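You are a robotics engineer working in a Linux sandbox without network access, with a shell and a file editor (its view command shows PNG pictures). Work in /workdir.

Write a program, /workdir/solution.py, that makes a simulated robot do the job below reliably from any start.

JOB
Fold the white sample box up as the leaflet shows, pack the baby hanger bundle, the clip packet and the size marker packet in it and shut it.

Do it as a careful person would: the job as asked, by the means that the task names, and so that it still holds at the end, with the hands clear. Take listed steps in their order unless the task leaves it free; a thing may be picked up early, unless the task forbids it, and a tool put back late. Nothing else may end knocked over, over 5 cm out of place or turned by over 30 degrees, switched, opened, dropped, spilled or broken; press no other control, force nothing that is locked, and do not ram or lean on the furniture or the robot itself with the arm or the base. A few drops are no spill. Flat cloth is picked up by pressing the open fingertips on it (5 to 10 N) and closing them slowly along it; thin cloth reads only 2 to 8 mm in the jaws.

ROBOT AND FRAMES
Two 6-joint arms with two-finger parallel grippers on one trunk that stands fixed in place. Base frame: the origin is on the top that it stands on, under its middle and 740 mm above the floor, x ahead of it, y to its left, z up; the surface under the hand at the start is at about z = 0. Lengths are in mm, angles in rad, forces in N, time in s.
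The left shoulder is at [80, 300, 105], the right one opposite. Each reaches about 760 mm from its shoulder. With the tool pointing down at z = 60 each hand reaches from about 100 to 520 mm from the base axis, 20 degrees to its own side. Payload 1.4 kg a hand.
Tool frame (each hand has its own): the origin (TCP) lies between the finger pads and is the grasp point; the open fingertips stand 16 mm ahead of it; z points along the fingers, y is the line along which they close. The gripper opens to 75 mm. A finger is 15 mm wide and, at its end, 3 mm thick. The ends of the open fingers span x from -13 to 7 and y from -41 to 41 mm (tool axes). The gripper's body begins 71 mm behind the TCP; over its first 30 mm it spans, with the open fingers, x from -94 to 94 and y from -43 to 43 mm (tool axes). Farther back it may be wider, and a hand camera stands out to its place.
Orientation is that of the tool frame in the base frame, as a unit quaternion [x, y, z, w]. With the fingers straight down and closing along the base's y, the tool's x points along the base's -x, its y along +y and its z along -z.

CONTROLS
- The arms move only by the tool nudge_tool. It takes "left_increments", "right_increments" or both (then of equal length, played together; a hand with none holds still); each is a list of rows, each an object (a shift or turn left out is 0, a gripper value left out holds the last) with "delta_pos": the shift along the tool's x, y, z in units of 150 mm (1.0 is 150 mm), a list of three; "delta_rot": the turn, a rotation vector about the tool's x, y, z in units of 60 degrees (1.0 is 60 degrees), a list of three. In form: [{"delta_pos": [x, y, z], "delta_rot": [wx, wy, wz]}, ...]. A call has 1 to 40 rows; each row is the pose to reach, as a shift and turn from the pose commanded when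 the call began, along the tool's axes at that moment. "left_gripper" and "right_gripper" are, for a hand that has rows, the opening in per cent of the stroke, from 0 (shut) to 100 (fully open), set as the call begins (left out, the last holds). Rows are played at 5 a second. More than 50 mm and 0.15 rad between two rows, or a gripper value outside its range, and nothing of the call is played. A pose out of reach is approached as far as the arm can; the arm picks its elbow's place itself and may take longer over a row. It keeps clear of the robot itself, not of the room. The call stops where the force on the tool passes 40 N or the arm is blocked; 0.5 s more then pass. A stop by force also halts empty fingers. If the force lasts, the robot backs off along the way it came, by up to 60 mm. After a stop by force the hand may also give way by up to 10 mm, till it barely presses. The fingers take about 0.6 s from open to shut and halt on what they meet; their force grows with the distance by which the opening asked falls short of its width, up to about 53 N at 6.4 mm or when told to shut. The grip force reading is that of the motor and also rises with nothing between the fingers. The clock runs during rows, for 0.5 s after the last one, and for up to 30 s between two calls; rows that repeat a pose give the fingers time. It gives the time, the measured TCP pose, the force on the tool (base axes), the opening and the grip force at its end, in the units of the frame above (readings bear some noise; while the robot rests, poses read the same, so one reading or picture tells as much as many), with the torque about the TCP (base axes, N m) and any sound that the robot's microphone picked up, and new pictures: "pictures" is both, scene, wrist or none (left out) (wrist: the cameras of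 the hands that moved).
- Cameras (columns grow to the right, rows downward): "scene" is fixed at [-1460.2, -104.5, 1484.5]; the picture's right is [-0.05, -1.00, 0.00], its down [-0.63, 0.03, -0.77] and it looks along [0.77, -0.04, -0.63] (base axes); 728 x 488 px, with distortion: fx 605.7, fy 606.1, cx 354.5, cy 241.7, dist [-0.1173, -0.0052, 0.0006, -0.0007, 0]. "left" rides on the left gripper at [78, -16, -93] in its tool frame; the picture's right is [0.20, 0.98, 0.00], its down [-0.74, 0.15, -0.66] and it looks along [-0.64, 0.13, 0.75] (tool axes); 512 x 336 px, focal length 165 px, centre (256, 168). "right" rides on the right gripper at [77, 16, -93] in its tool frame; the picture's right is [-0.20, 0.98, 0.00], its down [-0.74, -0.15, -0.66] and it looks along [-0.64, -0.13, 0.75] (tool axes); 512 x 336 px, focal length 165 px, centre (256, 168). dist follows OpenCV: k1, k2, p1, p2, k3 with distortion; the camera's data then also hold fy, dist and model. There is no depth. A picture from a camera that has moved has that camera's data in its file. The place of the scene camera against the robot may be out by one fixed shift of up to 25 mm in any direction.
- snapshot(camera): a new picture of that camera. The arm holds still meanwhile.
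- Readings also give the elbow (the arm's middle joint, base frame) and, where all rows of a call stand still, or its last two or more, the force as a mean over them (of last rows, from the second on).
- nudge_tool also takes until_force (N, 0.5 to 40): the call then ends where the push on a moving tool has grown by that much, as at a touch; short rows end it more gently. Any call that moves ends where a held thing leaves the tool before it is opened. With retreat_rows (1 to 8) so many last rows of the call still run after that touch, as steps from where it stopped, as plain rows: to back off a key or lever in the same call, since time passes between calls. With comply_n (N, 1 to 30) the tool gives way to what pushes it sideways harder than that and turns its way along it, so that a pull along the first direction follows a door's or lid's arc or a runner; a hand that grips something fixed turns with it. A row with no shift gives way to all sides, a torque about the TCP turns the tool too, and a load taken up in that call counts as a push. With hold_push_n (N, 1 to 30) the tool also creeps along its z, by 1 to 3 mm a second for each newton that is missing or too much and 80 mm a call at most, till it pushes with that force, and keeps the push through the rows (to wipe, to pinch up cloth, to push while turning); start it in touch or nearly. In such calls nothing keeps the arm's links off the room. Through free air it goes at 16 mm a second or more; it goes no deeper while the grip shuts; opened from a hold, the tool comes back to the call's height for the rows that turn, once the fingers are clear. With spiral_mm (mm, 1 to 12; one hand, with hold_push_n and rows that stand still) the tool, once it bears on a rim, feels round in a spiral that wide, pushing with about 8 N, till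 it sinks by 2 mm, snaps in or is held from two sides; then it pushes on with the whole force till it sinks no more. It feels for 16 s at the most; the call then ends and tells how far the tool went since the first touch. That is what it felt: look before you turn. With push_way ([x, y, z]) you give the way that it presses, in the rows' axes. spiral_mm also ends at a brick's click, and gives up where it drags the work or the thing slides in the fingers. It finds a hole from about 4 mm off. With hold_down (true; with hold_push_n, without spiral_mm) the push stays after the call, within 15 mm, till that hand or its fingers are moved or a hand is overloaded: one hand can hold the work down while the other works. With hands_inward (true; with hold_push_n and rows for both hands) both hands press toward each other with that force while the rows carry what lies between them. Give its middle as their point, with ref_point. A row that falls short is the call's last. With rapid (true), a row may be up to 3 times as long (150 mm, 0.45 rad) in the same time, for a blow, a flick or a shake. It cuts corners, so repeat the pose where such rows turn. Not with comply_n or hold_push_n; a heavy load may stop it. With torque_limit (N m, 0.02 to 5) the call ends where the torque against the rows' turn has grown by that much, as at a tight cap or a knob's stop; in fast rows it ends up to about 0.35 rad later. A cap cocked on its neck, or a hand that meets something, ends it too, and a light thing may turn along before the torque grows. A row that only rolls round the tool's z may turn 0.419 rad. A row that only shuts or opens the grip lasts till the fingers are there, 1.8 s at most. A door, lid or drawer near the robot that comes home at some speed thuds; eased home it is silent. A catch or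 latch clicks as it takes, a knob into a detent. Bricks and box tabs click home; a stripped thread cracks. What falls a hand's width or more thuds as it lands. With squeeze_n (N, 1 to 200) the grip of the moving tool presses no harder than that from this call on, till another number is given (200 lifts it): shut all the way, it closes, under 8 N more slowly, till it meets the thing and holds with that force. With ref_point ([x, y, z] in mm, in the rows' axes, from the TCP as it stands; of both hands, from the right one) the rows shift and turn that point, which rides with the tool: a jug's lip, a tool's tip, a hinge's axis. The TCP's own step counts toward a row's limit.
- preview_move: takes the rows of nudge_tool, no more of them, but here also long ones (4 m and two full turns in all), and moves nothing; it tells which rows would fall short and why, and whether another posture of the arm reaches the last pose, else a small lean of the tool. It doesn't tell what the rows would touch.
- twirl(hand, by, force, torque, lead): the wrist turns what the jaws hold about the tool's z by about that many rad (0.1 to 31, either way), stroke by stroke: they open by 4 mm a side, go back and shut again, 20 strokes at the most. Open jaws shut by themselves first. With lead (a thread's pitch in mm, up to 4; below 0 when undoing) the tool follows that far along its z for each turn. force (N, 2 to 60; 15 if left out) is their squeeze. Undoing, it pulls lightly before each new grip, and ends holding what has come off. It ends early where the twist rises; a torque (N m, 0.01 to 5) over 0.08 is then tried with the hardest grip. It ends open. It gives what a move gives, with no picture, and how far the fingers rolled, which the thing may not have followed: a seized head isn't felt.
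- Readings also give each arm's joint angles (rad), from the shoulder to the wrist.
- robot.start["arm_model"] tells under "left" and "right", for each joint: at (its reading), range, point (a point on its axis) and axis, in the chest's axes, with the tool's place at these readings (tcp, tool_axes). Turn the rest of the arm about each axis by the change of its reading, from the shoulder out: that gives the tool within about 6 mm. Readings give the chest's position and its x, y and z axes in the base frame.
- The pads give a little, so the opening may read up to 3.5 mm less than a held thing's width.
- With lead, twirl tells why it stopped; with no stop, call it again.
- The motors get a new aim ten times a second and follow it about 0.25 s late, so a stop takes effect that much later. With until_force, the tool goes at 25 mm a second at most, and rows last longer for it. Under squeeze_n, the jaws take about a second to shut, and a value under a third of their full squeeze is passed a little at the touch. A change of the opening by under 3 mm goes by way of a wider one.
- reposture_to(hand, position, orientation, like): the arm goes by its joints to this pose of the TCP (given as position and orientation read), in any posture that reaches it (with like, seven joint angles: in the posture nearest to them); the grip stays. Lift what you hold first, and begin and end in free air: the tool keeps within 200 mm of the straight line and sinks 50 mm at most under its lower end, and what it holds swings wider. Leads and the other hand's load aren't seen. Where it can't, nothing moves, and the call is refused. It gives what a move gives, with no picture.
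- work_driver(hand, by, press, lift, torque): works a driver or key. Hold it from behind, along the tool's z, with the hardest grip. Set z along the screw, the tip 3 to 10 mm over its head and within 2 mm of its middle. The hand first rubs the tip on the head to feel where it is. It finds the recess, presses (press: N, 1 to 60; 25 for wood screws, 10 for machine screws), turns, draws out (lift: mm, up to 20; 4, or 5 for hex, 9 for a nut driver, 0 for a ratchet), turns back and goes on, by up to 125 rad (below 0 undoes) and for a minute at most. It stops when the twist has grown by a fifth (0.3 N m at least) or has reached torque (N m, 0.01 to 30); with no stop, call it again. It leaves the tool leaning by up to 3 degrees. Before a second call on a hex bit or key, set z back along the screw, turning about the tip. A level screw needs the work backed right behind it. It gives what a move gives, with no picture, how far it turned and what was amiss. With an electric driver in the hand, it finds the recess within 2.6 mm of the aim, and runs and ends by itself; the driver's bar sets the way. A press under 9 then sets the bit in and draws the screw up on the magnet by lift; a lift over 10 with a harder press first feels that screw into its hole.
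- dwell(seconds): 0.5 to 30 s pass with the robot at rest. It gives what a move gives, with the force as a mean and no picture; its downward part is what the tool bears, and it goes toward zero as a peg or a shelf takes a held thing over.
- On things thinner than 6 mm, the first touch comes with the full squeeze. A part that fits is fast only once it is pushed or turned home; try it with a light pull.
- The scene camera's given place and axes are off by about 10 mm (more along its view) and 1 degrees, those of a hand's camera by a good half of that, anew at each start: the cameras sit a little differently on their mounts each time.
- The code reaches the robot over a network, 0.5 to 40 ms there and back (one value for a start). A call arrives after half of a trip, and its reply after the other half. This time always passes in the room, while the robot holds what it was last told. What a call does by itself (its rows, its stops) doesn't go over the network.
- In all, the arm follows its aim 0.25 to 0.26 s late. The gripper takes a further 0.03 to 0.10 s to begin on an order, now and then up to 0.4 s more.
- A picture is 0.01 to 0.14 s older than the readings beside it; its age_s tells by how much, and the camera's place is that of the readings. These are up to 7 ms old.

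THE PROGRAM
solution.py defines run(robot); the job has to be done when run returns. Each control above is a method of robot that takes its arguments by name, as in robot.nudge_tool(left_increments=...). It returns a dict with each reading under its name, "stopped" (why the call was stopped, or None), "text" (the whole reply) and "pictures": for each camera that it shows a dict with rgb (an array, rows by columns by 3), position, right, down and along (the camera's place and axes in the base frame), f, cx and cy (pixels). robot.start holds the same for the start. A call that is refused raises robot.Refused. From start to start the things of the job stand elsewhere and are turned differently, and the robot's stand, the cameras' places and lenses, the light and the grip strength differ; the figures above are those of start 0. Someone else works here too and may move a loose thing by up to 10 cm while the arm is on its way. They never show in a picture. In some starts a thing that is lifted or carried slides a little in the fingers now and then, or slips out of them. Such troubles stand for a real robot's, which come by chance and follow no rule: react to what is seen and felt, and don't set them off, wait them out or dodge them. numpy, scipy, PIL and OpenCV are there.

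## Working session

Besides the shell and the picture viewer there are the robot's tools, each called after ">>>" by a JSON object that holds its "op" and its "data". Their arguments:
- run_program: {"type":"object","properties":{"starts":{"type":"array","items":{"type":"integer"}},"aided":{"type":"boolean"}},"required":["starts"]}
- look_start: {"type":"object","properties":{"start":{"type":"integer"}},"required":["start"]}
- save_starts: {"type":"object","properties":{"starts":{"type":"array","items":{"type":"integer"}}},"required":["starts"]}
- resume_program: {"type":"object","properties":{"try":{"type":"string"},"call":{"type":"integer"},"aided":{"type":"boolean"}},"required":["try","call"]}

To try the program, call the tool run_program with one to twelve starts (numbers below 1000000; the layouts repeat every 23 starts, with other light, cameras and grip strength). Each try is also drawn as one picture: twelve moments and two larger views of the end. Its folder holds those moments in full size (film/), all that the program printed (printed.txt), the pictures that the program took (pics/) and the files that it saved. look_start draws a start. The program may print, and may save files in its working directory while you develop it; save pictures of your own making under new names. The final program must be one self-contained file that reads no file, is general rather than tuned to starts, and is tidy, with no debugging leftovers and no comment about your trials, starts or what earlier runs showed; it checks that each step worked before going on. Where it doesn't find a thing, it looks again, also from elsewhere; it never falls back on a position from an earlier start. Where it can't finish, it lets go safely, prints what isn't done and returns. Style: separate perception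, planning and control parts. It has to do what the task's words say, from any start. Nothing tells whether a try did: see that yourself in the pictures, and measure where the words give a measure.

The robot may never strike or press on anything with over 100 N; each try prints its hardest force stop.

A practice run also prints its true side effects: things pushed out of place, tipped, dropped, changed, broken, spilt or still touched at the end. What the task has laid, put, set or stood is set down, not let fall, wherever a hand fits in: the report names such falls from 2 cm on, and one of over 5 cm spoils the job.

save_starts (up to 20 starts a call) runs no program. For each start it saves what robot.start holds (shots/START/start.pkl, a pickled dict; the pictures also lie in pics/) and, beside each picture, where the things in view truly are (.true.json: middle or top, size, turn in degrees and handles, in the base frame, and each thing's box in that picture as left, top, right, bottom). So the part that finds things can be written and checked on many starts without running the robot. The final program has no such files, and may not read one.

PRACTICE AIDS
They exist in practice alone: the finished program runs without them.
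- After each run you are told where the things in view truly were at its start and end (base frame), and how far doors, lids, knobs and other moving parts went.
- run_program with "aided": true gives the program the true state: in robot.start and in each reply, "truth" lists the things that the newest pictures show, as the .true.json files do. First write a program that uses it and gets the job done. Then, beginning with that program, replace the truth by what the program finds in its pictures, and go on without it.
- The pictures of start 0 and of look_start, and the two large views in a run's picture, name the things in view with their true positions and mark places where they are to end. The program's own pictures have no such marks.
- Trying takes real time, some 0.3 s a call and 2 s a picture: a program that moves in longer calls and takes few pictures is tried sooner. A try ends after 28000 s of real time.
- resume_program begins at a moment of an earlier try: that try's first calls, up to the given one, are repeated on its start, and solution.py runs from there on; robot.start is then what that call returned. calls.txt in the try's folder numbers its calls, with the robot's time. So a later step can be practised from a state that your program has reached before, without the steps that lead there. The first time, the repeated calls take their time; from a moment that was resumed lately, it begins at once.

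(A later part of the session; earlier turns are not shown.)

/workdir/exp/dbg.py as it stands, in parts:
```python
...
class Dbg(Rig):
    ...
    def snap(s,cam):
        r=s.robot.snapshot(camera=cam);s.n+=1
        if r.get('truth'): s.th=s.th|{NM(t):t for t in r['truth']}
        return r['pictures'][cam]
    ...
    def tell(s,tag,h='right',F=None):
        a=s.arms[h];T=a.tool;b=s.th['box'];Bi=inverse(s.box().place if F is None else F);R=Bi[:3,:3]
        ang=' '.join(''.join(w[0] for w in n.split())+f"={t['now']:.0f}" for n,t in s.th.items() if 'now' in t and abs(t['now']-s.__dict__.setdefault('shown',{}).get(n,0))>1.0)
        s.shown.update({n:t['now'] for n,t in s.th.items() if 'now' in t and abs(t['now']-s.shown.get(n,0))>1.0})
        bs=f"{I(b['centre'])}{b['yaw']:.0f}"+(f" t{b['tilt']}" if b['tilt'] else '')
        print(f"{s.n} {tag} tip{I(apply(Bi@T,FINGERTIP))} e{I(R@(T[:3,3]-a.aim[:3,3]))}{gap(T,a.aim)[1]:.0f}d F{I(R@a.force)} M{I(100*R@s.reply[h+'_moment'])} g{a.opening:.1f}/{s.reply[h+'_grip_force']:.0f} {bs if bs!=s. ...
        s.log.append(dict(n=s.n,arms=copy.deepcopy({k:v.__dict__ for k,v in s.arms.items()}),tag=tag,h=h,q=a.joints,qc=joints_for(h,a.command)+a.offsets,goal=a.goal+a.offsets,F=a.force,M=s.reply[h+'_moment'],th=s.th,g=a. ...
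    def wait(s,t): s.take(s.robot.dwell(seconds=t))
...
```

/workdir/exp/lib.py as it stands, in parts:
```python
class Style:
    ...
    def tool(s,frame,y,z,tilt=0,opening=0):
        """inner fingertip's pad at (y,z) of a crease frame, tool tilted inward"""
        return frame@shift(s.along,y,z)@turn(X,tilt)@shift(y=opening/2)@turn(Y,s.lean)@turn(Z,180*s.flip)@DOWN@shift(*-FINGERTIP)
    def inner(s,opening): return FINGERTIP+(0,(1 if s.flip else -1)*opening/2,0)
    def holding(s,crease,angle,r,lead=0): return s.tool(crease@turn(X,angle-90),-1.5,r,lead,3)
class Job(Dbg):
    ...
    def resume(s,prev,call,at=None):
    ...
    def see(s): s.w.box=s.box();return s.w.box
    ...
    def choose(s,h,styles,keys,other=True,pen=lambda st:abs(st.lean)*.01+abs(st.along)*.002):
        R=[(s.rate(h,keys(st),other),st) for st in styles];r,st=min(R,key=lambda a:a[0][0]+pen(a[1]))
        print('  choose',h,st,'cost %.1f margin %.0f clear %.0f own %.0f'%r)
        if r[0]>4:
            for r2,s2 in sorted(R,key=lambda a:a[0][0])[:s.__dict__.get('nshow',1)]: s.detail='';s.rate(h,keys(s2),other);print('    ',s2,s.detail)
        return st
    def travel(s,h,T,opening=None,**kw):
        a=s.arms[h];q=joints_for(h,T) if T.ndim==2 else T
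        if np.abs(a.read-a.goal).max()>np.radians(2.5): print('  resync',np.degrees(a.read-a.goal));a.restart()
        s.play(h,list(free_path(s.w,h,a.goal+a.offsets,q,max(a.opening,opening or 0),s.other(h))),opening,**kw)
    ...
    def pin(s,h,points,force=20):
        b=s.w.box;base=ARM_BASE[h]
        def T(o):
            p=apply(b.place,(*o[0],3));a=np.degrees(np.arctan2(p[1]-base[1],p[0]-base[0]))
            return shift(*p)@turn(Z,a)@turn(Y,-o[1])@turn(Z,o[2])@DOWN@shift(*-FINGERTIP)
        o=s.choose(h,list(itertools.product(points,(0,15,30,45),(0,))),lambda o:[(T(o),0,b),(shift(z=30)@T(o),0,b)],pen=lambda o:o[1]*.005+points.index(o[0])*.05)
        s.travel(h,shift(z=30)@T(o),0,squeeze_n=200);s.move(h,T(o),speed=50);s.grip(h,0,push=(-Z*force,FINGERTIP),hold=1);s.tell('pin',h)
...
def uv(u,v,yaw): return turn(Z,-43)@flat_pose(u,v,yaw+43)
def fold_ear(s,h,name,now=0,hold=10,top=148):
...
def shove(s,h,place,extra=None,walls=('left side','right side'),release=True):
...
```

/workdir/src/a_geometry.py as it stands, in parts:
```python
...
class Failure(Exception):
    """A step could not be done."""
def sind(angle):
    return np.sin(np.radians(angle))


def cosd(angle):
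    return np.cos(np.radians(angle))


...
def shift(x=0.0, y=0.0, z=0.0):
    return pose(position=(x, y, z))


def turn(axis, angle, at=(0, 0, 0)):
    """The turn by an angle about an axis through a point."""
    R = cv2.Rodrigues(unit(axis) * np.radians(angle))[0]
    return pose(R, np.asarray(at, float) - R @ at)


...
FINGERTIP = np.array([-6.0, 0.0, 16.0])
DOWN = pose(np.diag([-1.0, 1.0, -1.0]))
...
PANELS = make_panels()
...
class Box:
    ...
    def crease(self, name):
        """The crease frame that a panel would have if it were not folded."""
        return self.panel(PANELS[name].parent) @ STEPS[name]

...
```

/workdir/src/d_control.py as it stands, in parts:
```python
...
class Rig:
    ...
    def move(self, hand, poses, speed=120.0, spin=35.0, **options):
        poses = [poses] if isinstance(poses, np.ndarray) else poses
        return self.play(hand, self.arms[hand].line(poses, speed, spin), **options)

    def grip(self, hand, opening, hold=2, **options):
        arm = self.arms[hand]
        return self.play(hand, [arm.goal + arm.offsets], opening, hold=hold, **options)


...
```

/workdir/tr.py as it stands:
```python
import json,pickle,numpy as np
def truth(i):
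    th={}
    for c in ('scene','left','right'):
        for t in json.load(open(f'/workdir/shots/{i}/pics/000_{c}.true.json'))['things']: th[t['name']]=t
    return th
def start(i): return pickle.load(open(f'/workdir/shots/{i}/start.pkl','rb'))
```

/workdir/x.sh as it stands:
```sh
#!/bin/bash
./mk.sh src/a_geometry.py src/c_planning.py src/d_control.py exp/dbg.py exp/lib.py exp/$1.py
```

```bash
cd /workdir; grep -v choose runs/022_start12/printed.txt | head -17 | cut -c1-130; grep -A12 -m1 -n 'pinch' runs/032_start12/printed.txt | cut -c1-130 | head -3; grep -m1 -A11 pinch runs/031_start12/printed.txt | cut -c1-130
```

```text
6 pinch tip[-139 -19 -5] e[-4 9 -6]3d F[0 0 22] M[-9 -58 -7] g56 [318 -320 2]53 
7 roll tip[-134 -23 15] e[-3 6 -3]2d F[-3 0 20] M[-8 -65 -14] g54 [318 -319 2]53 ls=34
8 roll tip[-121 -24 28] e[-2 5 0]2d F[-3 2 23] M[-27 -21 -21] g53  ls=68
10 unroll tip[-140 -28 3] e[-1 2 0]0d F[1 -1 3] M[4 2 -4] g75 [319 -317 2]53 ls=31
12 pinch tip[-132 -23 -2] e[1 7 -6]2d F[0 -1 20] M[-9 -51 -9] g46 [318 -318 2]53 ls=38
13 roll tip[-117 -26 2] e[11 5 -7]4d F[2 -1 17] M[-14 -33 -7] g13 [316 -319 2]53 ls=88
14 roll tip[-109 -27 1] e[2 4 -5]3d F[-6 0 20] M[2 -110 -4] g2 [315 -320 2]53 ls=114
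15 deep tip[-109 -28 2] e[-2 3 -1]3d F[-9 0 15] M[14 -135 12] g3 [316 -318 2]53 ls=117
16 back tip[-111 -27 1] e[-2 6 -1]1d F[1 -1 7] M[28 -5 1] g3 [315 -317 2]53 ls=78
18 up tip[-121 -31 23] e[-1 -1 -1]1d F[1 0 -3] M[-2 5 -5] g30 [316 -316 2]53 ls=61
19 regrip tip[-119 -29 27] e[3 0 3]1d F[2 -1 0] M[-3 -5 -4] g2 [318 -315 3]53 ls=72
21 over tip[-91 -30 20] e[5 -2 3]1d F[-2 2 5] M[9 -31 8] g2 [317 -315 2]54 ls=142 lfe=-12 lbe=-12
22 rest tip[-113 -29 27] e[-7 1 1]2d F[0 -4 2] M[23 4 -5] g2 [311 -325 2]52 ls=84 lfe=-1 lbe=-1
23 carried tip[-115 -28 27] e[6 3 2]2d F[3 5 1] M[-5 -5 -10] g2 [308 -383 2]48 ls=80
25 out tip[-124 -22 77] e[3 -4 -1]1d F[1 -1 -2] M[-6 0 -6] g20  
29 pinch tip[138 -24 0] e[1 6 -1]2d F[-3 0 24] M[2 59 5] g61 [310 -380 2]48 
30 roll tip[130 -21 12] e[-4 9 -7]2d F[4 -2 20] M[-7 51 -2] g54  rs=33
33:31 pinch tip[0 -74 45] e[0 1 -3]1d F[1 -6 0] M[7 6 5] g44  
34-   F [0.  0.  1.5]
35-32 pinch tip[-1 -79 42] e[-1 0 2]1d F[0 1 1] M[3 -3 -2] g37  
16 pinch tip[27 -184 -1] e[-2 -3 -3]1d F[1 -4 21] M[46 11 4] g58 [305 -401 2]46 
17 roll tip[29 -174 14] e[-1 4 -5]2d F[0 -4 12] M[46 6 19] g58  iw=22 wt=13
18 roll tip[27 -159 15] e[-1 5 -13]2d F[0 2 10] M[2 -6 -1] g31 [307 -402 2]46 wt=-0 iw=9
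19 creep tip[27 -154 3] e[-3 11 -25]5d F[0 -1 8] M[-4 -4 7] g0 [306 -402 2]46 
21 unroll tip[29 -191 5] e[0 -8 1]2d F[0 6 0] M[-8 4 -5] g75 [308 -402 2]46 
23 pinch tip[30 -181 1] e[2 -7 -3]2d F[-1 -2 21] M[49 -4 9] g59  
24 roll tip[29 -177 6] e[1 2 -5]1d F[0 -3 17] M[47 -6 15] g59  iw=20 wt=3
25 roll tip[29 -174 13] e[1 3 -5]1d F[0 -4 12] M[37 -3 16] g58  iw=28 wt=8
26 roll tip[29 -174 19] e[0 1 -4]1d F[0 -4 9] M[28 -9 3] g51 [305 -400 2]46 iw=38 wt=10
27 roll tip[29 -167 23] e[0 1 -2]1d F[-2 5 15] M[38 5 0] g51  iw=54 wt=8
28 roll tip[27 -164 25] e[0 1 -2]1d F[-2 4 15] M[33 6 0] g51 [307 -400 2]46 iw=60
29 creep tip[27 -165 25] e[0 0 -1]1d F[-2 3 13] M[28 -3 2] g51  iw=61 wt=7
```

View /workdir/runs/047_start12/film.png

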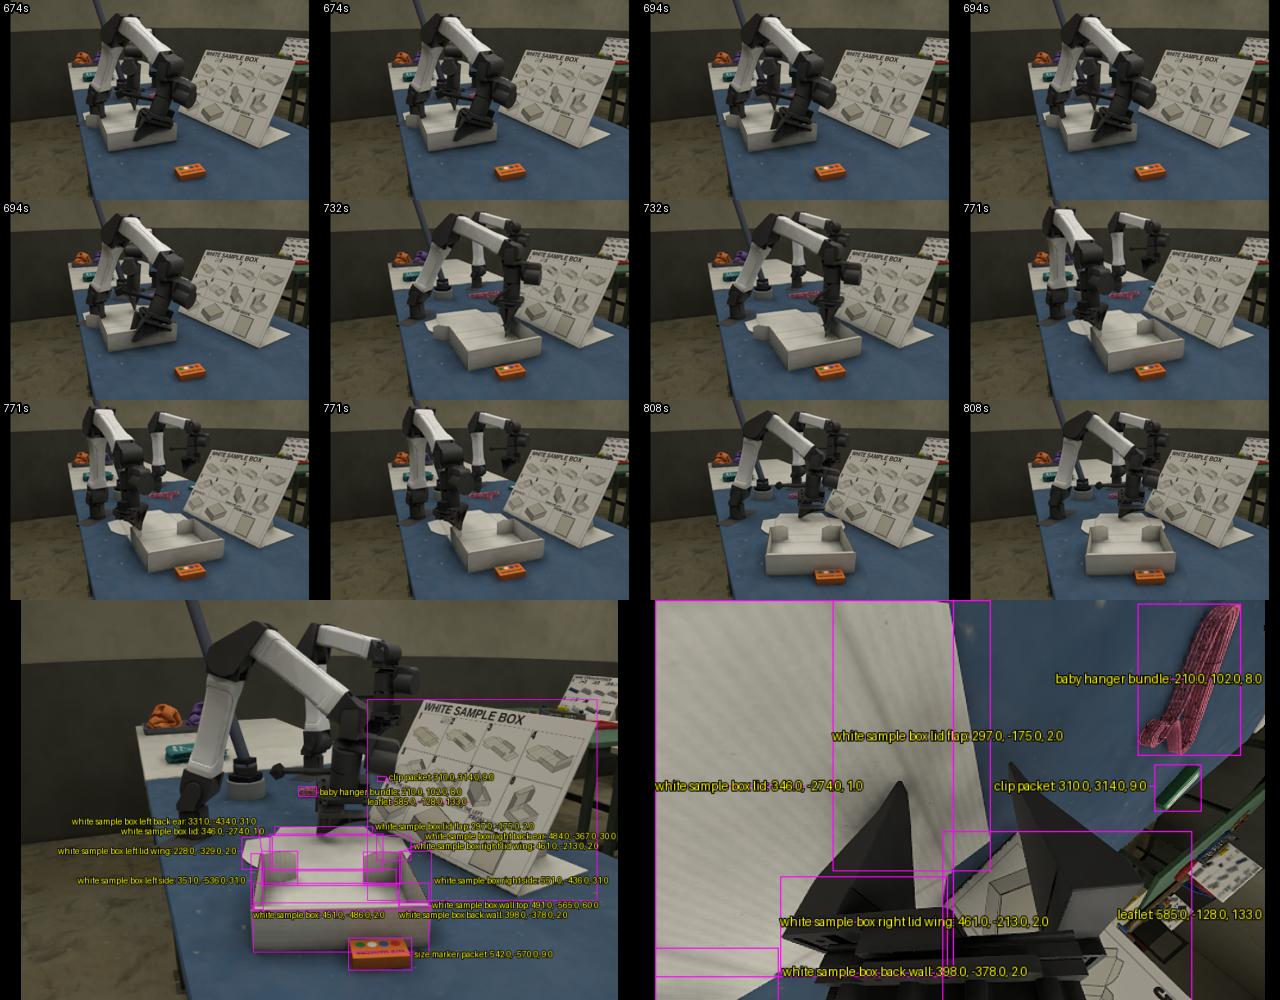

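```bash
cd /workdir
cat >> exp/lib.py <<'E'
def stroke(s,h,name,st,top,S=12,inset=5,P=26):
    b=s.see();C=b.crease(name);L=PANELS[name].length;A=s.arms[h];now=b.angles[name];flat=now<6
    op=min(75,L*cosd(now)+inset+(9 if flat else 14));t0=-5 if flat else -1;w=L*cosd(now)+inset
    T=lambda t,w,z=1.5:st.tool(C,-inset,z,t,w)
    s.travel(h,shift(z=15+L*sind(now))@T(t0,op),op,squeeze_n=200);s.move(h,T(t0,op),speed=50)
    s.grip(h,op,push=(-Z*P,st.inner(op)),hold=0);push=(-Z*P,st.inner(w))
    s.move(h,[T(t0,w),T(t0,w)]+[T(t,w) for t in np.linspace(t0,3,8)],opening=0,squeeze_n=S,push=push);s.tell('pinch',h);t=3
    while t<top and A.opening>12:
        t=min(top,t+15);s.move(h,T(t,A.opening+2),spin=25,push=push);s.tell('roll',h)
    if A.opening>12: s.wait(2)
    s.move(h,T(max(t-50,0) if A.opening>12 else -12,A.opening+2),spin=35,push=(-Z*6,FINGERTIP));s.tell('back',h)
    s.grip(h,min(75,A.opening+24),squeeze_n=200,hold=2);s.move(h,st.tool(C,-inset-3,L+12,0,A.opening));s.tell('out',h)
Job.stroke=stroke
def raise_flap(s,h,name,goal,tops,alongs,extra=lambda st:[]):
    b=s.see();C=b.crease(name);L=PANELS[name].length;ig=[name]
    keys=lambda st:[(st.tool(C,-5,1.5,-5,70),70,b,ig,(-Z*22,st.inner(75))),(st.tool(C,-5,1.5,tops[0],L),L,b,ig,(-Z*22,st.inner(L))),(st.holding(C,90,L+25),20,b,ig)]+extra(st)
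    st=s.choose(h,[Style(a,l,f) for a in alongs for l in (-30,-15,0,15,30) for f in (0,1)],keys)
    for k in range(4):
        now=s.see().angles[name]
        if now>=goal: return st
        s.stroke(h,name,st,tops[now>15])
    raise Failure('flap')
Job.raise_flap=raise_flap
def fold_wing(s,h,name,over=162,r=34,tilt=46):
    b=s.see();C=b.crease(name);L=PANELS[name].length;ig=[name]
    def planted(st,a,g):
        y,z=r*cosd(a)+1.5*sind(a),r*sind(a)-1.5*cosd(a);return st.tool(C,y-g*cosd(tilt),z-g*sind(tilt),tilt,g)
    G=(r*sind(over)-1.5*cosd(over)-1.5)/sind(tilt)-3
    st=s.raise_flap(h,name,48,(60,45),(-25,0,25),lambda st:[(planted(st,over,G),G,b,ig),(st.holding(C,70,r),30,b,ig)])
    b=s.see();C=b.crease(name);now=b.angles[name];a=max(now+8,70)
    s.travel(h,st.holding(C,a,L+22),44);s.move(h,st.holding(C,a,r),speed=60);s.tell('up',h);s.grip(h,0,hold=3);s.tell('regrip',h)
    s.move(h,[st.holding(C,t,r) for t in np.linspace(a,90+tilt,5)[1:]],spin=25,push=(-Z*3,FINGERTIP));s.tell('over',h)
    s.move(h,planted(st,over,G),opening=G,speed=25,push=(-Z*9,FINGERTIP),hold=3);s.tell('plant',h);s.wait(6);s.tell('held',h)
    s.move(h,[st.holding(C,t,r) for t in (135,115,95)],spin=35);s.tell('rest',h);s.grip(h,24,hold=1);s.move(h,st.holding(C,92,L+25));s.tell('out',h);s.see()
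Job.fold_wing=fold_wing
E
cat > exp/x22.py <<'E'
def main(robot):
    g=Job(robot);g.resume('047_start12',340);h='right';A=g.arms[h];s=g;g.tell('s')
    s.pin('left',[(50,350),(0,350),(80,280)],12)
    g.fold_ear(h,'left back ear',g.see().angles['left back ear'],hold=20)
    s.move('left',shift(z=60)@s.arms['left'].aim);s.travel('left',shift(260,250,130)@turn(Z,-20)@DOWN)
    s.shove(h,uv(700,-85,50))
    for n in ('right lid wing','left lid wing'): s.fold_wing(h,n)
    s.shove(h,uv(600,-45,30))
    s.raise_flap(h,'tuck',45,(60,30),(-60,-30,0,30,60))
    s.snap('right');s.tell('end')
E
./x.sh x22; python3 exp/fake.py 047_start12 -6 2>&1 | tail -30
```

```text
  choose left ((50, 350), 30, 0) cost 0.0 margin 47 clear 21 own 231
  resync [ 14.6  30.  -31.5   1.9  -0.7  -6. ]
  choose right (90, 0, 0, 148) cost 0.0 margin 15 clear 52 own 103
  resync [-9.5 13.  -6.5 -6.3 -0.1 57.1]
  choose right ('left side', (s-25 l15 f1)) cost 0.0 margin 15 clear 38 own 126
  choose right (s25 l-30 f1) cost 73.5 margin 1 clear -76 own 7
     (s25 l-30 f1) m[29 21 21 23 1] c[-69 -6 -4 0 -76] own[209 7 186 12 149]
FAIL flap
sim 75.19999999999999 cpu 6.599759101867676
```

>>> {"op": "resume_program", "data": {"try": "047_start12", "call": 340, "aided": true}}

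```text
start 12: the program ran to its end; ended at 849 s after 23 calls; force stops 1, the hardest at 40 N; side effects: samples right dust is still touched; picture: runs/048_start12/film.png
truly, at the start (base frame, mm): white sample box middle [320.0, -315.0, 2.0], turned 53.0 degrees; baby hanger bundle middle [210.0, 102.0, 8.0], turned 49.0 degrees; white sample box inside top [319.0, -314.0, 3.0], turned 53.0 degrees; clip packet middle [310.0, 314.0, 9.0], turned -21.0 degrees; size marker packet middle [537.0, -549.0, 9.0], turned -139.0 degrees; white sample box right side middle [405.0, -203.0, 2.0], turned to 0.0 degrees (shut 90.0, open 0.0); white sample box front wall middle [417.0, -388.0, 2.0], turned to -0.0 degrees (shut 90.0, open 0.0); white sample box right front ear middle [499.0, -274.0, 2.0], turned to -0.0 degrees (shut 90.0, open 0.0); white sample box wall top middle [443.0, -408.0, 2.0], turned to -0.0 degrees (shut 90.0, open 0.0); white sample box inner wall middle [468.0, -427.0, 2.0], turned to -0.0 degrees (shut 90.0, open 0.0); white sample box back wall middle [224.0, -242.0, 2.0], turned to -0.0 degrees (shut 90.0, open 0.0); white sample box right back ear middle [311.0, -132.0, 2.0], turned to 0.0 degrees (shut 90.0, open 0.0); leaflet middle [572.0, -137.0, 133.0], turned -34.0 degrees; white sample box left side middle [236.0, -427.0, 2.0], turned to 0.0 degrees (shut 90.0, open 0.0); white sample box left front ear middle [330.0, -498.0, 2.0], turned to -0.0 degrees (shut 90.0, open 0.0); white sample box left back ear middle [142.0, -356.0, 2.0], turned to 0.0 degrees (shut 90.0, open 0.0)
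truly, at the end (base frame, mm): white sample box middle [453.0, -535.0, 2.0], turned 50.0 degrees; baby hanger bundle middle [210.0, 102.0, 8.0], turned 49.0 degrees; white sample box inside top [452.0, -533.0, 3.0], turned 50.0 degrees; size marker packet middle [556.0, -600.0, 9.0], turned -139.0 degrees; white sample box right lid wing middle [355.0, -280.0, 2.0], turned to 0.1 degrees (shut 90.0, open 0.0); white sample box lid middle [273.0, -381.0, 2.0], turned to 0.0 degrees (shut 90.0, open 0.0); white sample box lid flap middle [189.0, -309.0, 2.0], turned to 0.1 degrees (shut 90.0, open 0.0); white sample box right back ear middle [436.0, -412.0, 31.0], turned to 80.9 degrees (shut 90.0, open 0.0); white sample box back wall middle [361.0, -456.0, 2.0], turned to -0.0 degrees (shut 90.0, open 0.0); white sample box right side middle [526.0, -450.0, 31.0], turned to 90.1 degrees (shut 90.0, open 0.0); white sample box left lid wing middle [186.0, -478.0, 2.0], turned to 0.5 degrees (shut 90.0, open 0.0); leaflet middle [586.0, -127.0, 133.0], turned -38.0 degrees; white sample box left back ear middle [331.0, -538.0, 31.0], turned to 84.9 degrees (shut 90.0, open 0.0); white sample box right front ear middle [574.0, -530.0, 31.0], turned to 89.6 degrees (shut 90.0, open 0.0); white sample box left side middle [381.0, -620.0, 31.0], turned to 89.5 degrees (shut 90.0, open 0.0); white sample box inner wall middle [518.0, -590.0, 31.0], turned to 91.2 degrees (shut 90.0, open 0.0)
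truly, parts that move: white sample box right side turns from 90 (shut) to 0 (open) degrees: 0 at the start, 0 to 90.1 on the way, 90.1 at the end; white sample box front wall turns from 90 (shut) to 0 (open) degrees: -0 at the start, -0 to 89.5 on the way, 89.5 at the end; white sample box right front ear turns from 90 (shut) to 0 (open) degrees: -0 at the start, -0 to 89.6 on the way, 89.6 at the end; white sample box wall top turns from 90 (shut) to 0 (open) degrees: -0 at the start, -0 to 88.3 on the way, 88.1 at the end; white sample box inner wall turns from 90 (shut) to 0 (open) degrees: -0 at the start, -0 to 91.2 on the way, 91.2 at the end; white sample box back wall turns from 90 (shut) to 0 (open) degrees: -0 at the start, -0.2 to 0.1 on the way, -0 at the end; white sample box right back ear turns from 90 (shut) to 0 (open) degrees: 0 at the start, -16 to 147.2 on the way, 80.9 at the end; white sample box left side turns from 90 (shut) to 0 (open) degrees: 0 at the start, 0 to 89.6 on the way, 89.5 at the end
341 s tip[-83 101 69] e[3 -4 -2]2d F[-1 0 -3] M[-7 -1 -2] g20.2/0 [449 -502 2]21 lbe=62 ls=90 rbe=81 wt=88 iw=91 fw=90 rs=90 rfe=90 lfe=90
  choose left ((50, 350), 30, 0) cost 0.0 margin 37 clear 19 own 222
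344 pin tip[47 354 10] e[-3 3 7]1d F[1 -1 21] M[16 3 5] g0.0/39 [449 -503 2]21 
  choose right (90, 0, 0, 148) cost 0.0 margin 17 clear 52 own 117
346 at tip[-86 103 27] e[-1 1 -2]0d F[0 0 1] M[7 3 4] g40.1/0  
347 grip tip[-85 102 26] e[1 -1 -2]0d F[0 0 4] M[12 -3 4] g2.2/50  
348 over tip[-96 60 28] e[0 -2 -1]1d F[-2 3 -1] M[-4 -4 7] g2.2/50  lbe=150
351 out tip[-78 87 68] e[4 -4 -2]1d F[0 0 -1] M[0 -9 -11] g20.2/0  lbe=85
  choose right ('left side', (s-25 l15 f1)) cost 0.0 margin 15 clear 38 own 126
356 grip tip[-113 -26 35] e[-1 -1 -1]1d F[0 1 5] M[2 6 -3] g2.2/50 [449 -502 2]22 
357 carried tip[-113 -28 37] e[3 0 2]1d F[2 9 -1] M[-8 11 -11] g2.2/50 [454 -535 2]50 
359 out tip[-110 -32 81] e[2 -7 -1]2d F[1 7 -2] M[-3 7 -1] g24.0/0 [453 -535 2]50 
  choose right (s0 l0 f0) cost 0.4 margin 11 clear 9 own 36
  STOP stopped in row 4 (right hand): the force on the tool passed its limit at 40 N (the reading
363 stop tip[137 254 -2] e[9 0 -6]6d F[1 0 4] M[-8 9 0] g53.0/0  
FAIL stop
```

```bash
cd /workdir; tail -5 runs/048_start12/calls.txt | cut -c1-400; cat > exp/x23.py <<'E'
def main(robot):
    g=Job(robot);g.resume('048_start12',359);h='right';A=g.arms[h];s=g;g.tell('s');g.maxstops=5
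    name='right lid wing';st=Style(0,0,0);inset=5
    b=s.see();C=b.crease(name);L=PANELS[name].length;op=L+14;t0=-5;w=L+5
    T=lambda t,w,z=1.5:st.tool(C,-inset,z,t,w)
    s.travel(h,shift(z=15)@T(t0,op),op,squeeze_n=200);s.tell('above');s.move(h,T(t0,op),speed=50);s.tell('down')
    for P in (5,10,15,20,24): s.grip(h,op,push=(-Z*P,st.inner(op)),hold=0);s.tell(f'P{P}');print(np.degrees(A.read-A.goal),np.degrees(A.give))
    push=(-Z*24,st.inner(w))
    s.move(h,[T(t0,w)],opening=0,squeeze_n=12,push=push,hold=4);s.tell('pinch');print(s.reply['text'][:300])
    for t in (-3,-1,1,3,8,15,25,35,45,60): s.move(h,T(t,A.opening+2),spin=25,push=push);s.tell(f't{t}')
E
./x.sh x23
```

```text
359 842.2 s nudge_tool
360 846.5 s nudge_tool
361 847.4 s nudge_tool
362 848.2 s nudge_tool
363 849.3 s nudge_tool
```

>>> {"op": "resume_program", "data": {"try": "048_start12", "call": 359, "aided": true}}

```text
start 12: the program ran to its end; ended at 861 s after 19 calls; force stops 0; side effects: samples lid is still touched; samples right dust is still touched; picture: runs/049_start12/film.png
truly, at the start (base frame, mm): white sample box middle [320.0, -315.0, 2.0], turned 53.0 degrees; baby hanger bundle middle [210.0, 102.0, 8.0], turned 49.0 degrees; white sample box inside top [319.0, -314.0, 3.0], turned 53.0 degrees; clip packet middle [310.0, 314.0, 9.0], turned -21.0 degrees; size marker packet middle [537.0, -549.0, 9.0], turned -139.0 degrees; white sample box right side middle [405.0, -203.0, 2.0], turned to 0.0 degrees (shut 90.0, open 0.0); white sample box front wall middle [417.0, -388.0, 2.0], turned to -0.0 degrees (shut 90.0, open 0.0); white sample box right front ear middle [499.0, -274.0, 2.0], turned to -0.0 degrees (shut 90.0, open 0.0);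 white sample box wall top middle [443.0, -408.0, 2.0], turned to -0.0 degrees (shut 90.0, open 0.0); white sample box inner wall middle [468.0, -427.0, 2.0], turned to -0.0 degrees (shut 90.0, open 0.0); white sample box back wall middle [224.0, -242.0, 2.0], turned to -0.0 degrees (shut 90.0, open 0.0); white sample box right back ear middle [311.0, -132.0, 2.0], turned to 0.0 degrees (shut 90.0, open 0.0); leaflet middle [572.0, -137.0, 133.0], turned -34.0 degrees; white sample box left side middle [236.0, -427.0, 2.0], turned to 0.0 degrees (shut 90.0, open 0.0); white sample box left front ear middle [330.0, -498.0, 2.0], turned to -0.0 degrees (shut 90.0, open 0.0); white sample box left back ear middle [142.0, -356.0, 2.0], turned to 0.0 degrees (shut 90.0, open 0.0)
truly, at the end (base frame, mm): white sample box middle [453.0, -536.0, 2.0], turned 49.0 degrees; baby hanger bundle middle [210.0, 102.0, 8.0], turned 49.0 degrees; clip packet middle [310.0, 314.0, 9.0], turned -21.0 degrees; size marker packet middle [556.0, -600.0, 9.0], turned -139.0 degrees; white sample box right lid wing middle [346.0, -291.0, 22.0], turned to 63.3 degrees (shut 90.0, open 0.0); white sample box lid middle [273.0, -382.0, 1.0], turned to 0.0 degrees (shut 90.0, open 0.0); white sample box lid flap middle [189.0, -310.0, 2.0], turned to 0.2 degrees (shut 90.0, open 0.0); white sample box right back ear middle [436.0, -413.0, 31.0], turned to 80.9 degrees (shut 90.0, open 0.0); white sample box back wall middle [361.0, -457.0, 2.0], turned to -0.1 degrees (shut 90.0, open 0.0); white sample box left lid wing middle [186.0, -479.0, 2.0], turned to 0.5 degrees (shut 90.0, open 0.0); white sample box left back ear middle [330.0, -540.0, 31.0], turned to 84.9 degrees (shut 90.0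, open 0.0); white sample box right side middle [525.0, -451.0, 31.0], turned to 90.1 degrees (shut 90.0, open 0.0); leaflet middle [586.0, -127.0, 133.0], turned -38.0 degrees; white sample box left side middle [380.0, -621.0, 31.0], turned to 89.5 degrees (shut 90.0, open 0.0); white sample box wall top middle [520.0, -594.0, 60.0], turned to 88.1 degrees (shut 90.0, open 0.0); white sample box front wall middle [522.0, -596.0, 31.0], turned to 89.5 degrees (shut 90.0, open 0.0)
truly, parts that move: white sample box right side turns from 90 (shut) to 0 (open) degrees: 0 at the start, 0 to 90.1 on the way, 90.1 at the end; white sample box front wall turns from 90 (shut) to 0 (open) degrees: -0 at the start, -0 to 89.5 on the way, 89.5 at the end; white sample box right front ear turns from 90 (shut) to 0 (open) degrees: -0 at the start, -0 to -0 on the way, -0 at the end; white sample box wall top turns from 90 (shut) to 0 (open) degrees: -0 at the start, -0 to 88.2 on the way, 88.1 at the end; white sample box inner wall turns from 90 (shut) to 0 (open) degrees: -0 at the start, -0 to 91.2 on the way, 91.2 at the end; white sample box back wall turns from 90 (shut) to 0 (open) degrees: -0 at the start, -0.1 to -0 on the way, -0.1 at the end; white sample box right back ear turns from 90 (shut) to 0 (open) degrees: 0 at the start, 0 to 80.9 on the way, 80.9 at the end; white sample box left side turns from 90 (shut) to 0 (open) degrees: 0 at the start, 0 to 89.6 on the way, 89.5 at the end
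360 s tip[-110 -32 81] e[2 -7 0]2d F[0 7 -3] M[-5 8 -1] g24.2/0 [453 -535 2]50 ls=90 lbe=85 wt=88 iw=91 fw=90 rfe=90 rs=90 rbe=81 lfe=90
361 above tip[132 256 10] e[-2 2 -6]1d F[3 -4 -1] M[5 2 7] g64.0/0  
362 down tip[133 254 0] e[-1 0 0]0d F[-1 -1 7] M[10 -11 -1] g63.9/0  
363 P5 tip[134 254 0] e[-1 0 0]0d F[-1 -2 10] M[3 -19 -2] g63.9/0  
[-0.  -0.   0.1 -0.1 -0.2  0.2] [ 0.   0.9  0.6 -1.9  0.2  0.1]
364 P10 tip[134 254 -1] e[0 0 -1]0d F[-3 0 14] M[-1 -35 3] g63.7/0  
[ 0.   0.   0.2 -0.2 -0.2  0.3] [ 0.   1.7  1.2 -3.8  0.5  0.2]
365 P15 tip[134 254 -1] e[0 0 -1]0d F[-3 0 17] M[-7 -45 -5] g63.6/0  
[-0.1 -0.   0.3 -0.4  0.   0.2] [ 0.   2.6  1.8 -5.6  0.7  0.3]
366 P20 tip[134 254 -1] e[0 0 -1]0d F[-3 -2 24] M[-13 -65 -9] g63.2/0  
[-0.2  0.1  0.2 -0.4  0.3  0.1] [ 0.   3.5  2.4 -7.5  0.9  0.4]
367 P24 tip[134 254 -2] e[0 0 -2]0d F[-5 -1 27] M[-18 -74 -11] g63.2/0  
[-0.2  0.1  0.3 -0.5  0.4  0. ] [ 0.   4.2  2.8 -9.   1.1  0.5]
368 pinch tip[129 255 -3] e[5 -1 -3]2d F[1 -1 23] M[-3 23 -8] g47.2/10 [454 -534 2]49 
clock: 852.3
left_position: [258.1, 250.9, 128.0]
left_orientation: [0.174, 0.985, 0.002, -0.004]
left_ft_force: [2.3, -1.0, 2.4]
left_mean force: [2.38, -0.78, 1.23]
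left_moment: [0.06, 0.05, 0.05]
left_grip_width: 0.0
left_grip_force: 38.1
left_joint angles: [0.264, -0.084, 0.0, 1.895, 1.339, 1.57
369 t-3 tip[129 255 -2] e[8 -1 -4]2d F[3 -1 23] M[-10 67 -10] g47.1/10  rlw=2
370 t-1 tip[129 255 -1] e[7 -1 -4]2d F[2 -1 23] M[-9 69 -7] g46.9/9  rlw=4
371 t1 tip[128 255 0] e[7 -1 -4]2d F[4 -2 22] M[-12 70 -10] g46.9/9  rlw=6
372 t3 tip[128 255 0] e[7 -1 -4]2d F[4 -1 22] M[-4 69 -3] g46.9/9  rlw=8
373 t8 tip[128 256 2] e[7 -1 -5]1d F[4 0 21] M[-12 70 -10] g46.8/9  rlw=12
374 t15 tip[127 256 5] e[7 0 -5]1d F[5 -1 20] M[-8 62 -13] g46.8/8  rlw=19
375 t25 tip[125 257 8] e[6 1 -6]1d F[6 0 20] M[-12 55 -11] g46.7/8  rlw=29
376 t35 tip[123 258 11] e[6 2 -6]1d F[7 -1 19] M[1 42 -14] g46.3/14  rlw=39
377 t45 tip[120 260 13] e[5 3 -7]1d F[6 0 22] M[-22 36 -2] g46.0/13 [453 -536 2]49 rlw=48
378 t60 tip[115 262 18] e[5 5 -6]1d F[10 0 22] M[-1 7 -3] g45.6/11  rlw=63
```

```bash
cd /workdir
cat >> exp/lib.py <<'E'
def stroke(s,h,name,st,top,S=12,inset=5,P=22):
    b=s.see();C=b.crease(name);L=PANELS[name].length;A=s.arms[h];now=b.angles[name];flat=now<6
    op=min(75,L*cosd(now)+inset+(9 if flat else 14));t0=-2.3 if flat else 0;w=L*cosd(now)+inset
    T=lambda t,w,z=1.5:st.tool(C,-inset,z,t,w)
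    s.travel(h,shift(z=15+L*sind(now))@T(t0,op),op,squeeze_n=200);s.move(h,T(t0,op),speed=50)
    for k in range(5):
        s.move(h,T(t0,op),push=(-Z*P,st.inner(op)),hold=1)
        F=C[:3,:3].T@A.force;M=C[:3,:3].T@s.reply[h+'_moment']*1000;cop=(M[0]-16*F[1])/F[2]/(op/2+1.5);print('   t0 %.1f cop %.2f Fz %.0f'%(t0,cop,F[2]))
        if not flat or -.8<cop<-.3: break
        t0+=np.clip(1.1*(cop+.55),-.8,1.2)-.3*(cop<-.8)
    push=(-Z*P,st.inner(w))
    s.move(h,T(t0,w),opening=0,squeeze_n=S,push=push,hold=4);s.tell('pinch',h);t=t0
    while t<top and A.opening>12:
        t=min(top,t+(10 if t<5 else 25));s.move(h,T(t,A.opening+2),spin=25,push=push);s.tell('roll',h)
    if A.opening>12: s.wait(2)
    s.move(h,T(max(t-50,0) if A.opening>12 else -12,A.opening+2),spin=35,push=(-Z*6,FINGERTIP));s.tell('back',h)
    s.grip(h,min(75,A.opening+24),squeeze_n=200,hold=2);s.move(h,st.tool(C,-inset-3,L+12,0,A.opening));s.tell('out',h)
Job.stroke=stroke
E
cat > exp/x22.py <<'E'
def main(robot):
    g=Job(robot);g.resume('048_start12',359);h='right';A=g.arms[h];s=g;g.tell('s')
    for n in ('right lid wing','left lid wing'): s.fold_wing(h,n)
    s.shove(h,uv(600,-45,30))
    s.raise_flap(h,'tuck',45,(60,30),(-60,-30,0,30,60))
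    s.snap('right');s.tell('end')
E
./x.sh x22
```

```text
(no output)
```

>>> {"op": "resume_program", "data": {"try": "048_start12", "call": 359, "aided": true}}

```text
start 12: the program ran to its end; ended at 909 s after 46 calls; force stops 0; side effects: none; picture: runs/050_start12/film.png
truly, at the start (base frame, mm): white sample box middle [320.0, -315.0, 2.0], turned 53.0 degrees; baby hanger bundle middle [210.0, 102.0, 8.0], turned 49.0 degrees; white sample box inside top [319.0, -314.0, 3.0], turned 53.0 degrees; clip packet middle [310.0, 314.0, 9.0], turned -21.0 degrees; size marker packet middle [537.0, -549.0, 9.0], turned -139.0 degrees; white sample box right side middle [405.0, -203.0, 2.0], turned to 0.0 degrees (shut 90.0, open 0.0); white sample box front wall middle [417.0, -388.0, 2.0], turned to -0.0 degrees (shut 90.0, open 0.0); white sample box right front ear middle [499.0, -274.0, 2.0], turned to -0.0 degrees (shut 90.0, open 0.0); white sample box wall top middle [443.0, -408.0, 2.0], turned to -0.0 degrees (shut 90.0, open 0.0); white sample box inner wall middle [468.0, -427.0, 2.0], turned to -0.0 degrees (shut 90.0, open 0.0); white sample box back wall middle [224.0, -242.0, 2.0], turned to -0.0 degrees (shut 90.0, open 0.0); white sample box right back ear middle [311.0, -132.0, 2.0], turned to 0.0 degrees (shut 90.0, open 0.0); leaflet middle [572.0, -137.0, 133.0], turned -34.0 degrees; white sample box left side middle [236.0, -427.0, 2.0], turned to 0.0 degrees (shut 90.0, open 0.0); white sample box left front ear middle [330.0, -498.0, 2.0], turned to -0.0 degrees (shut 90.0, open 0.0); white sample box left back ear middle [142.0, -356.0, 2.0], turned to 0.0 degrees (shut 90.0, open 0.0)
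truly, at the end (base frame, mm): white sample box middle [452.0, -535.0, 2.0], turned 51.0 degrees; baby hanger bundle middle [210.0, 102.0, 8.0], turned 49.0 degrees; white sample box inside top [451.0, -534.0, 3.0], turned 51.0 degrees; clip packet middle [310.0, 314.0, 9.0], turned -21.0 degrees; size marker packet middle [556.0, -600.0, 9.0], turned -139.0 degrees; white sample box right lid wing middle [341.0, -292.0, 22.0], turned to 63.2 degrees (shut 90.0, open 0.0); white sample box lid middle [270.0, -385.0, 2.0], turned to -0.0 degrees (shut 90.0, open 0.0); white sample box lid flap middle [184.0, -314.0, 2.0], turned to 0.2 degrees (shut 90.0, open 0.0); white sample box right back ear middle [433.0, -412.0, 31.0], turned to 80.9 degrees (shut 90.0, open 0.0); white sample box back wall middle [359.0, -458.0, 2.0], turned to 0.0 degrees (shut 90.0, open 0.0); white sample box left lid wing middle [184.0, -483.0, 2.0], turned to 0.5 degrees (shut 90.0, open 0.0); white sample box right side middle [523.0, -449.0, 31.0], turned to 90.0 degrees (shut 90.0, open 0.0); white sample box left back ear middle [330.0, -541.0, 31.0], turned to 84.9 degrees (shut 90.0, open 0.0); leaflet middle [586.0, -127.0, 133.0], turned -38.0 degrees; white sample box left side middle [381.0, -621.0, 31.0], turned to 89.5 degrees (shut 90.0, open 0.0); white sample box inner wall middle [518.0, -589.0, 31.0], turned to 91.3 degrees (shut 90.0, open 0.0)
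truly, parts that move: white sample box right side turns from 90 (shut) to 0 (open) degrees: 0 at the start, 0 to 90.1 on the way, 90 at the end; white sample box front wall turns from 90 (shut) to 0 (open) degrees: -0 at the start, -0 to 89.5 on the way, 89.5 at the end; white sample box right front ear turns from 90 (shut) to 0 (open) degrees: -0 at the start, -0 to -0 on the way, -0 at the end; white sample box wall top turns from 90 (shut) to 0 (open) degrees: -0 at the start, -0 to 88.1 on the way, 88.1 at the end; white sample box inner wall turns from 90 (shut) to 0 (open) degrees: -0 at the start, -0 to 91.3 on the way, 91.3 at the end; white sample box back wall turns from 90 (shut) to 0 (open) degrees: -0 at the start, -0.1 to -0 on the way, 0 at the end; white sample box right back ear turns from 90 (shut) to 0 (open) degrees: 0 at the start, 0 to 80.9 on the way, 80.9 at the end; white sample box left side turns from 90 (shut) to 0 (open) degrees: 0 at the start, 0 to 89.5 on the way, 89.5 at the end
360 s tip[-110 -32 81] e[2 -7 0]2d F[0 7 -3] M[-5 8 -1] g24.2/0 [453 -535 2]50 ls=90 lbe=85 wt=88 iw=91 fw=90 rfe=90 rs=90 rbe=81 lfe=90
  choose right (s0 l0 f0) cost 0.4 margin 11 clear 9 own 36
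   t0 -2.3 cop -0.89 Fz 26
   t0 -3.0 cop 0.36 Fz 21
   t0 -2.0 cop -1.12 Fz 21
   t0 -2.9 cop 0.95 Fz 20
   t0 -1.7 cop -1.09 Fz 22
368 pinch tip[130 252 -2] e[0 -2 -4]1d F[2 -1 20] M[-5 59 4] g54.0/9  
369 roll tip[129 253 1] e[-1 -1 -5]1d F[3 -2 21] M[-6 71 -1] g53.7/7  rlw=11
370 roll tip[125 255 9] e[-2 0 -9]1d F[5 0 16] M[4 18 -7] g40.0/0 [453 -536 2]50 rlw=12
371 roll tip[108 257 -2] e[-5 2 -21]4d F[4 -2 16] M[6 -7 -8] g0.2/39 [454 -536 2]50 
372 back tip[106 255 1] e[2 -1 -2]1d F[-3 3 5] M[-1 -8 7] g0.2/39 [454 -537 2]50 
374 out tip[105 251 61] e[0 -3 -3]1d F[0 2 -3] M[-8 1 -5] g24.0/0 [453 -533 2]49 rlw=10
   t0 0.0 cop -1.02 Fz 23
378 pinch tip[128 251 -1] e[-1 -3 -4]1d F[1 -2 20] M[1 60 -7] g50.8/4  
379 roll tip[126 251 3] e[-1 -3 -5]2d F[2 -2 20] M[-7 58 -4] g50.0/12  rlw=21
380 roll tip[127 251 12] e[0 -1 -6]1d F[4 -1 17] M[9 33 -10] g46.0/11 [453 -533 2]50 rlw=46
381 roll tip[121 255 17] e[1 2 -7]1d F[1 -1 24] M[-29 34 1] g45.5/9 [453 -534 2]50 rlw=70
383 back tip[136 250 7] e[5 -2 -1]2d F[-1 3 7] M[-7 2 17] g38.4/6  rlw=24
385 out tip[141 247 61] e[5 -5 -3]2d F[-3 3 -1] M[-1 -8 6] g62.5/0  rlw=29
   t0 0.0 cop -0.97 Fz 24
389 pinch tip[126 250 -1] e[-1 -3 -4]1d F[1 0 22] M[-10 43 -8] g47.0/12  
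390 roll tip[125 251 2] e[-1 -3 -5]1d F[2 -2 22] M[-4 50 -3] g44.6/7  rlw=42
391 roll tip[122 253 10] e[1 -1 -7]1d F[5 -1 19] M[-10 27 -5] g40.3/10  rlw=68
392 roll tip[119 256 11] e[2 1 -7]1d F[4 1 22] M[-31 33 -4] g39.8/8  rlw=79
394 back tip[122 251 4] e[-1 -2 1]1d F[-3 2 8] M[-7 15 7] g22.8/6  rlw=59
396 out tip[124 248 59] e[2 -5 -5]1d F[-1 0 -3] M[-5 -4 7] g47.0/0  rlw=43
   t0 0.0 cop -0.92 Fz 26
400 pinch tip[115 251 -2] e[-8 -3 -5]2d F[1 -1 22] M[-4 38 -6] g30.2/4  rlw=60
401 roll tip[107 252 -1] e[-11 -1 -7]3d F[-1 -2 22] M[-1 31 -3] g12.7/3  rlw=90
402 roll tip[106 253 -1] e[-2 -1 -8]2d F[5 -1 17] M[14 52 -6] g2.9/13  rlw=120
403 back tip[107 252 1] e[3 -3 -1]1d F[-3 2 7] M[8 -4 2] g2.6/13 [454 -534 2]50 rlw=79
405 out tip[119 250 59] e[1 -1 -5]1d F[1 1 -2] M[-11 1 -8] g26.8/0 [452 -535 2]51 rlw=63
FAIL flap
```

```bash
cd /workdir
cat >> exp/lib.py <<'E'
def stroke(s,h,name,st,top,S=20,P=23):
    b=s.see();C=b.crease(name);L=PANELS[name].length;A=s.arms[h];now=b.angles[name];flat=now<6
    op=min(75,L*cosd(now)+(14 if flat else 20));t=-3.7 if flat else 0;w=L*cosd(now)
    T=lambda t,w,y=0,z=1.5:st.tool(C,y,z,t,w)
    s.travel(h,shift(z=15+L*sind(now))@T(t,op,-5),op,squeeze_n=200);s.move(h,T(t,op,-5),speed=50)
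    for k in range(4):
        s.move(h,T(t,op,-5),push=(-Z*14,st.inner(op)),hold=1)
        F=C[:3,:3].T@A.force;M=C[:3,:3].T@s.reply[h+'_moment']*1000;cop=(M[0]-16*F[1])/F[2]/(op/2+1.5);print('   t0 %.1f cop %.2f Fz %.0f'%(t,cop,F[2]))
        if not flat or cop>-.6: break
        t-=.9
    push=(-Z*P,st.inner(w))
    if now<15:
        s.move(h,T(t,w),opening=w-5.5,squeeze_n=S,push=(-Z*14,st.inner(w)),hold=4);s.tell('pinch',h)
        s.move(h,[T(t,w)]*2+[T(2,w),T(8,w),T(20,w)],spin=25,push=push);s.tell('lift',h);t=20
    else: s.move(h,T(t,w-8),opening=0,squeeze_n=S,push=push,hold=4);s.tell('pinch',h)
    while t<top and A.opening>12:
        t=min(top,t+20);s.move(h,T(t,A.opening+2),spin=25,push=push,opening=0);s.tell('roll',h)
    if A.opening>12: s.wait(2)
    else: t=-12;s.move(h,T(t,3),spin=35,push=(-Z*6,FINGERTIP));s.tell('back',h)
    op=min(75,A.opening+24)
    s.move(h,T(t,op,-3,5),opening=op,squeeze_n=200,hold=1);s.move(h,[T(t*.7,op,-5,25),T(0,op,-8,L+12)]);s.tell('out',h)
Job.stroke=stroke
E
sed -i 's/48,(60,45)/48,(60,55)/' exp/lib.py; sed -i 's/(60,30)/(60,40)/' exp/x22.py; ./x.sh x22
```

```text
(no output)
```

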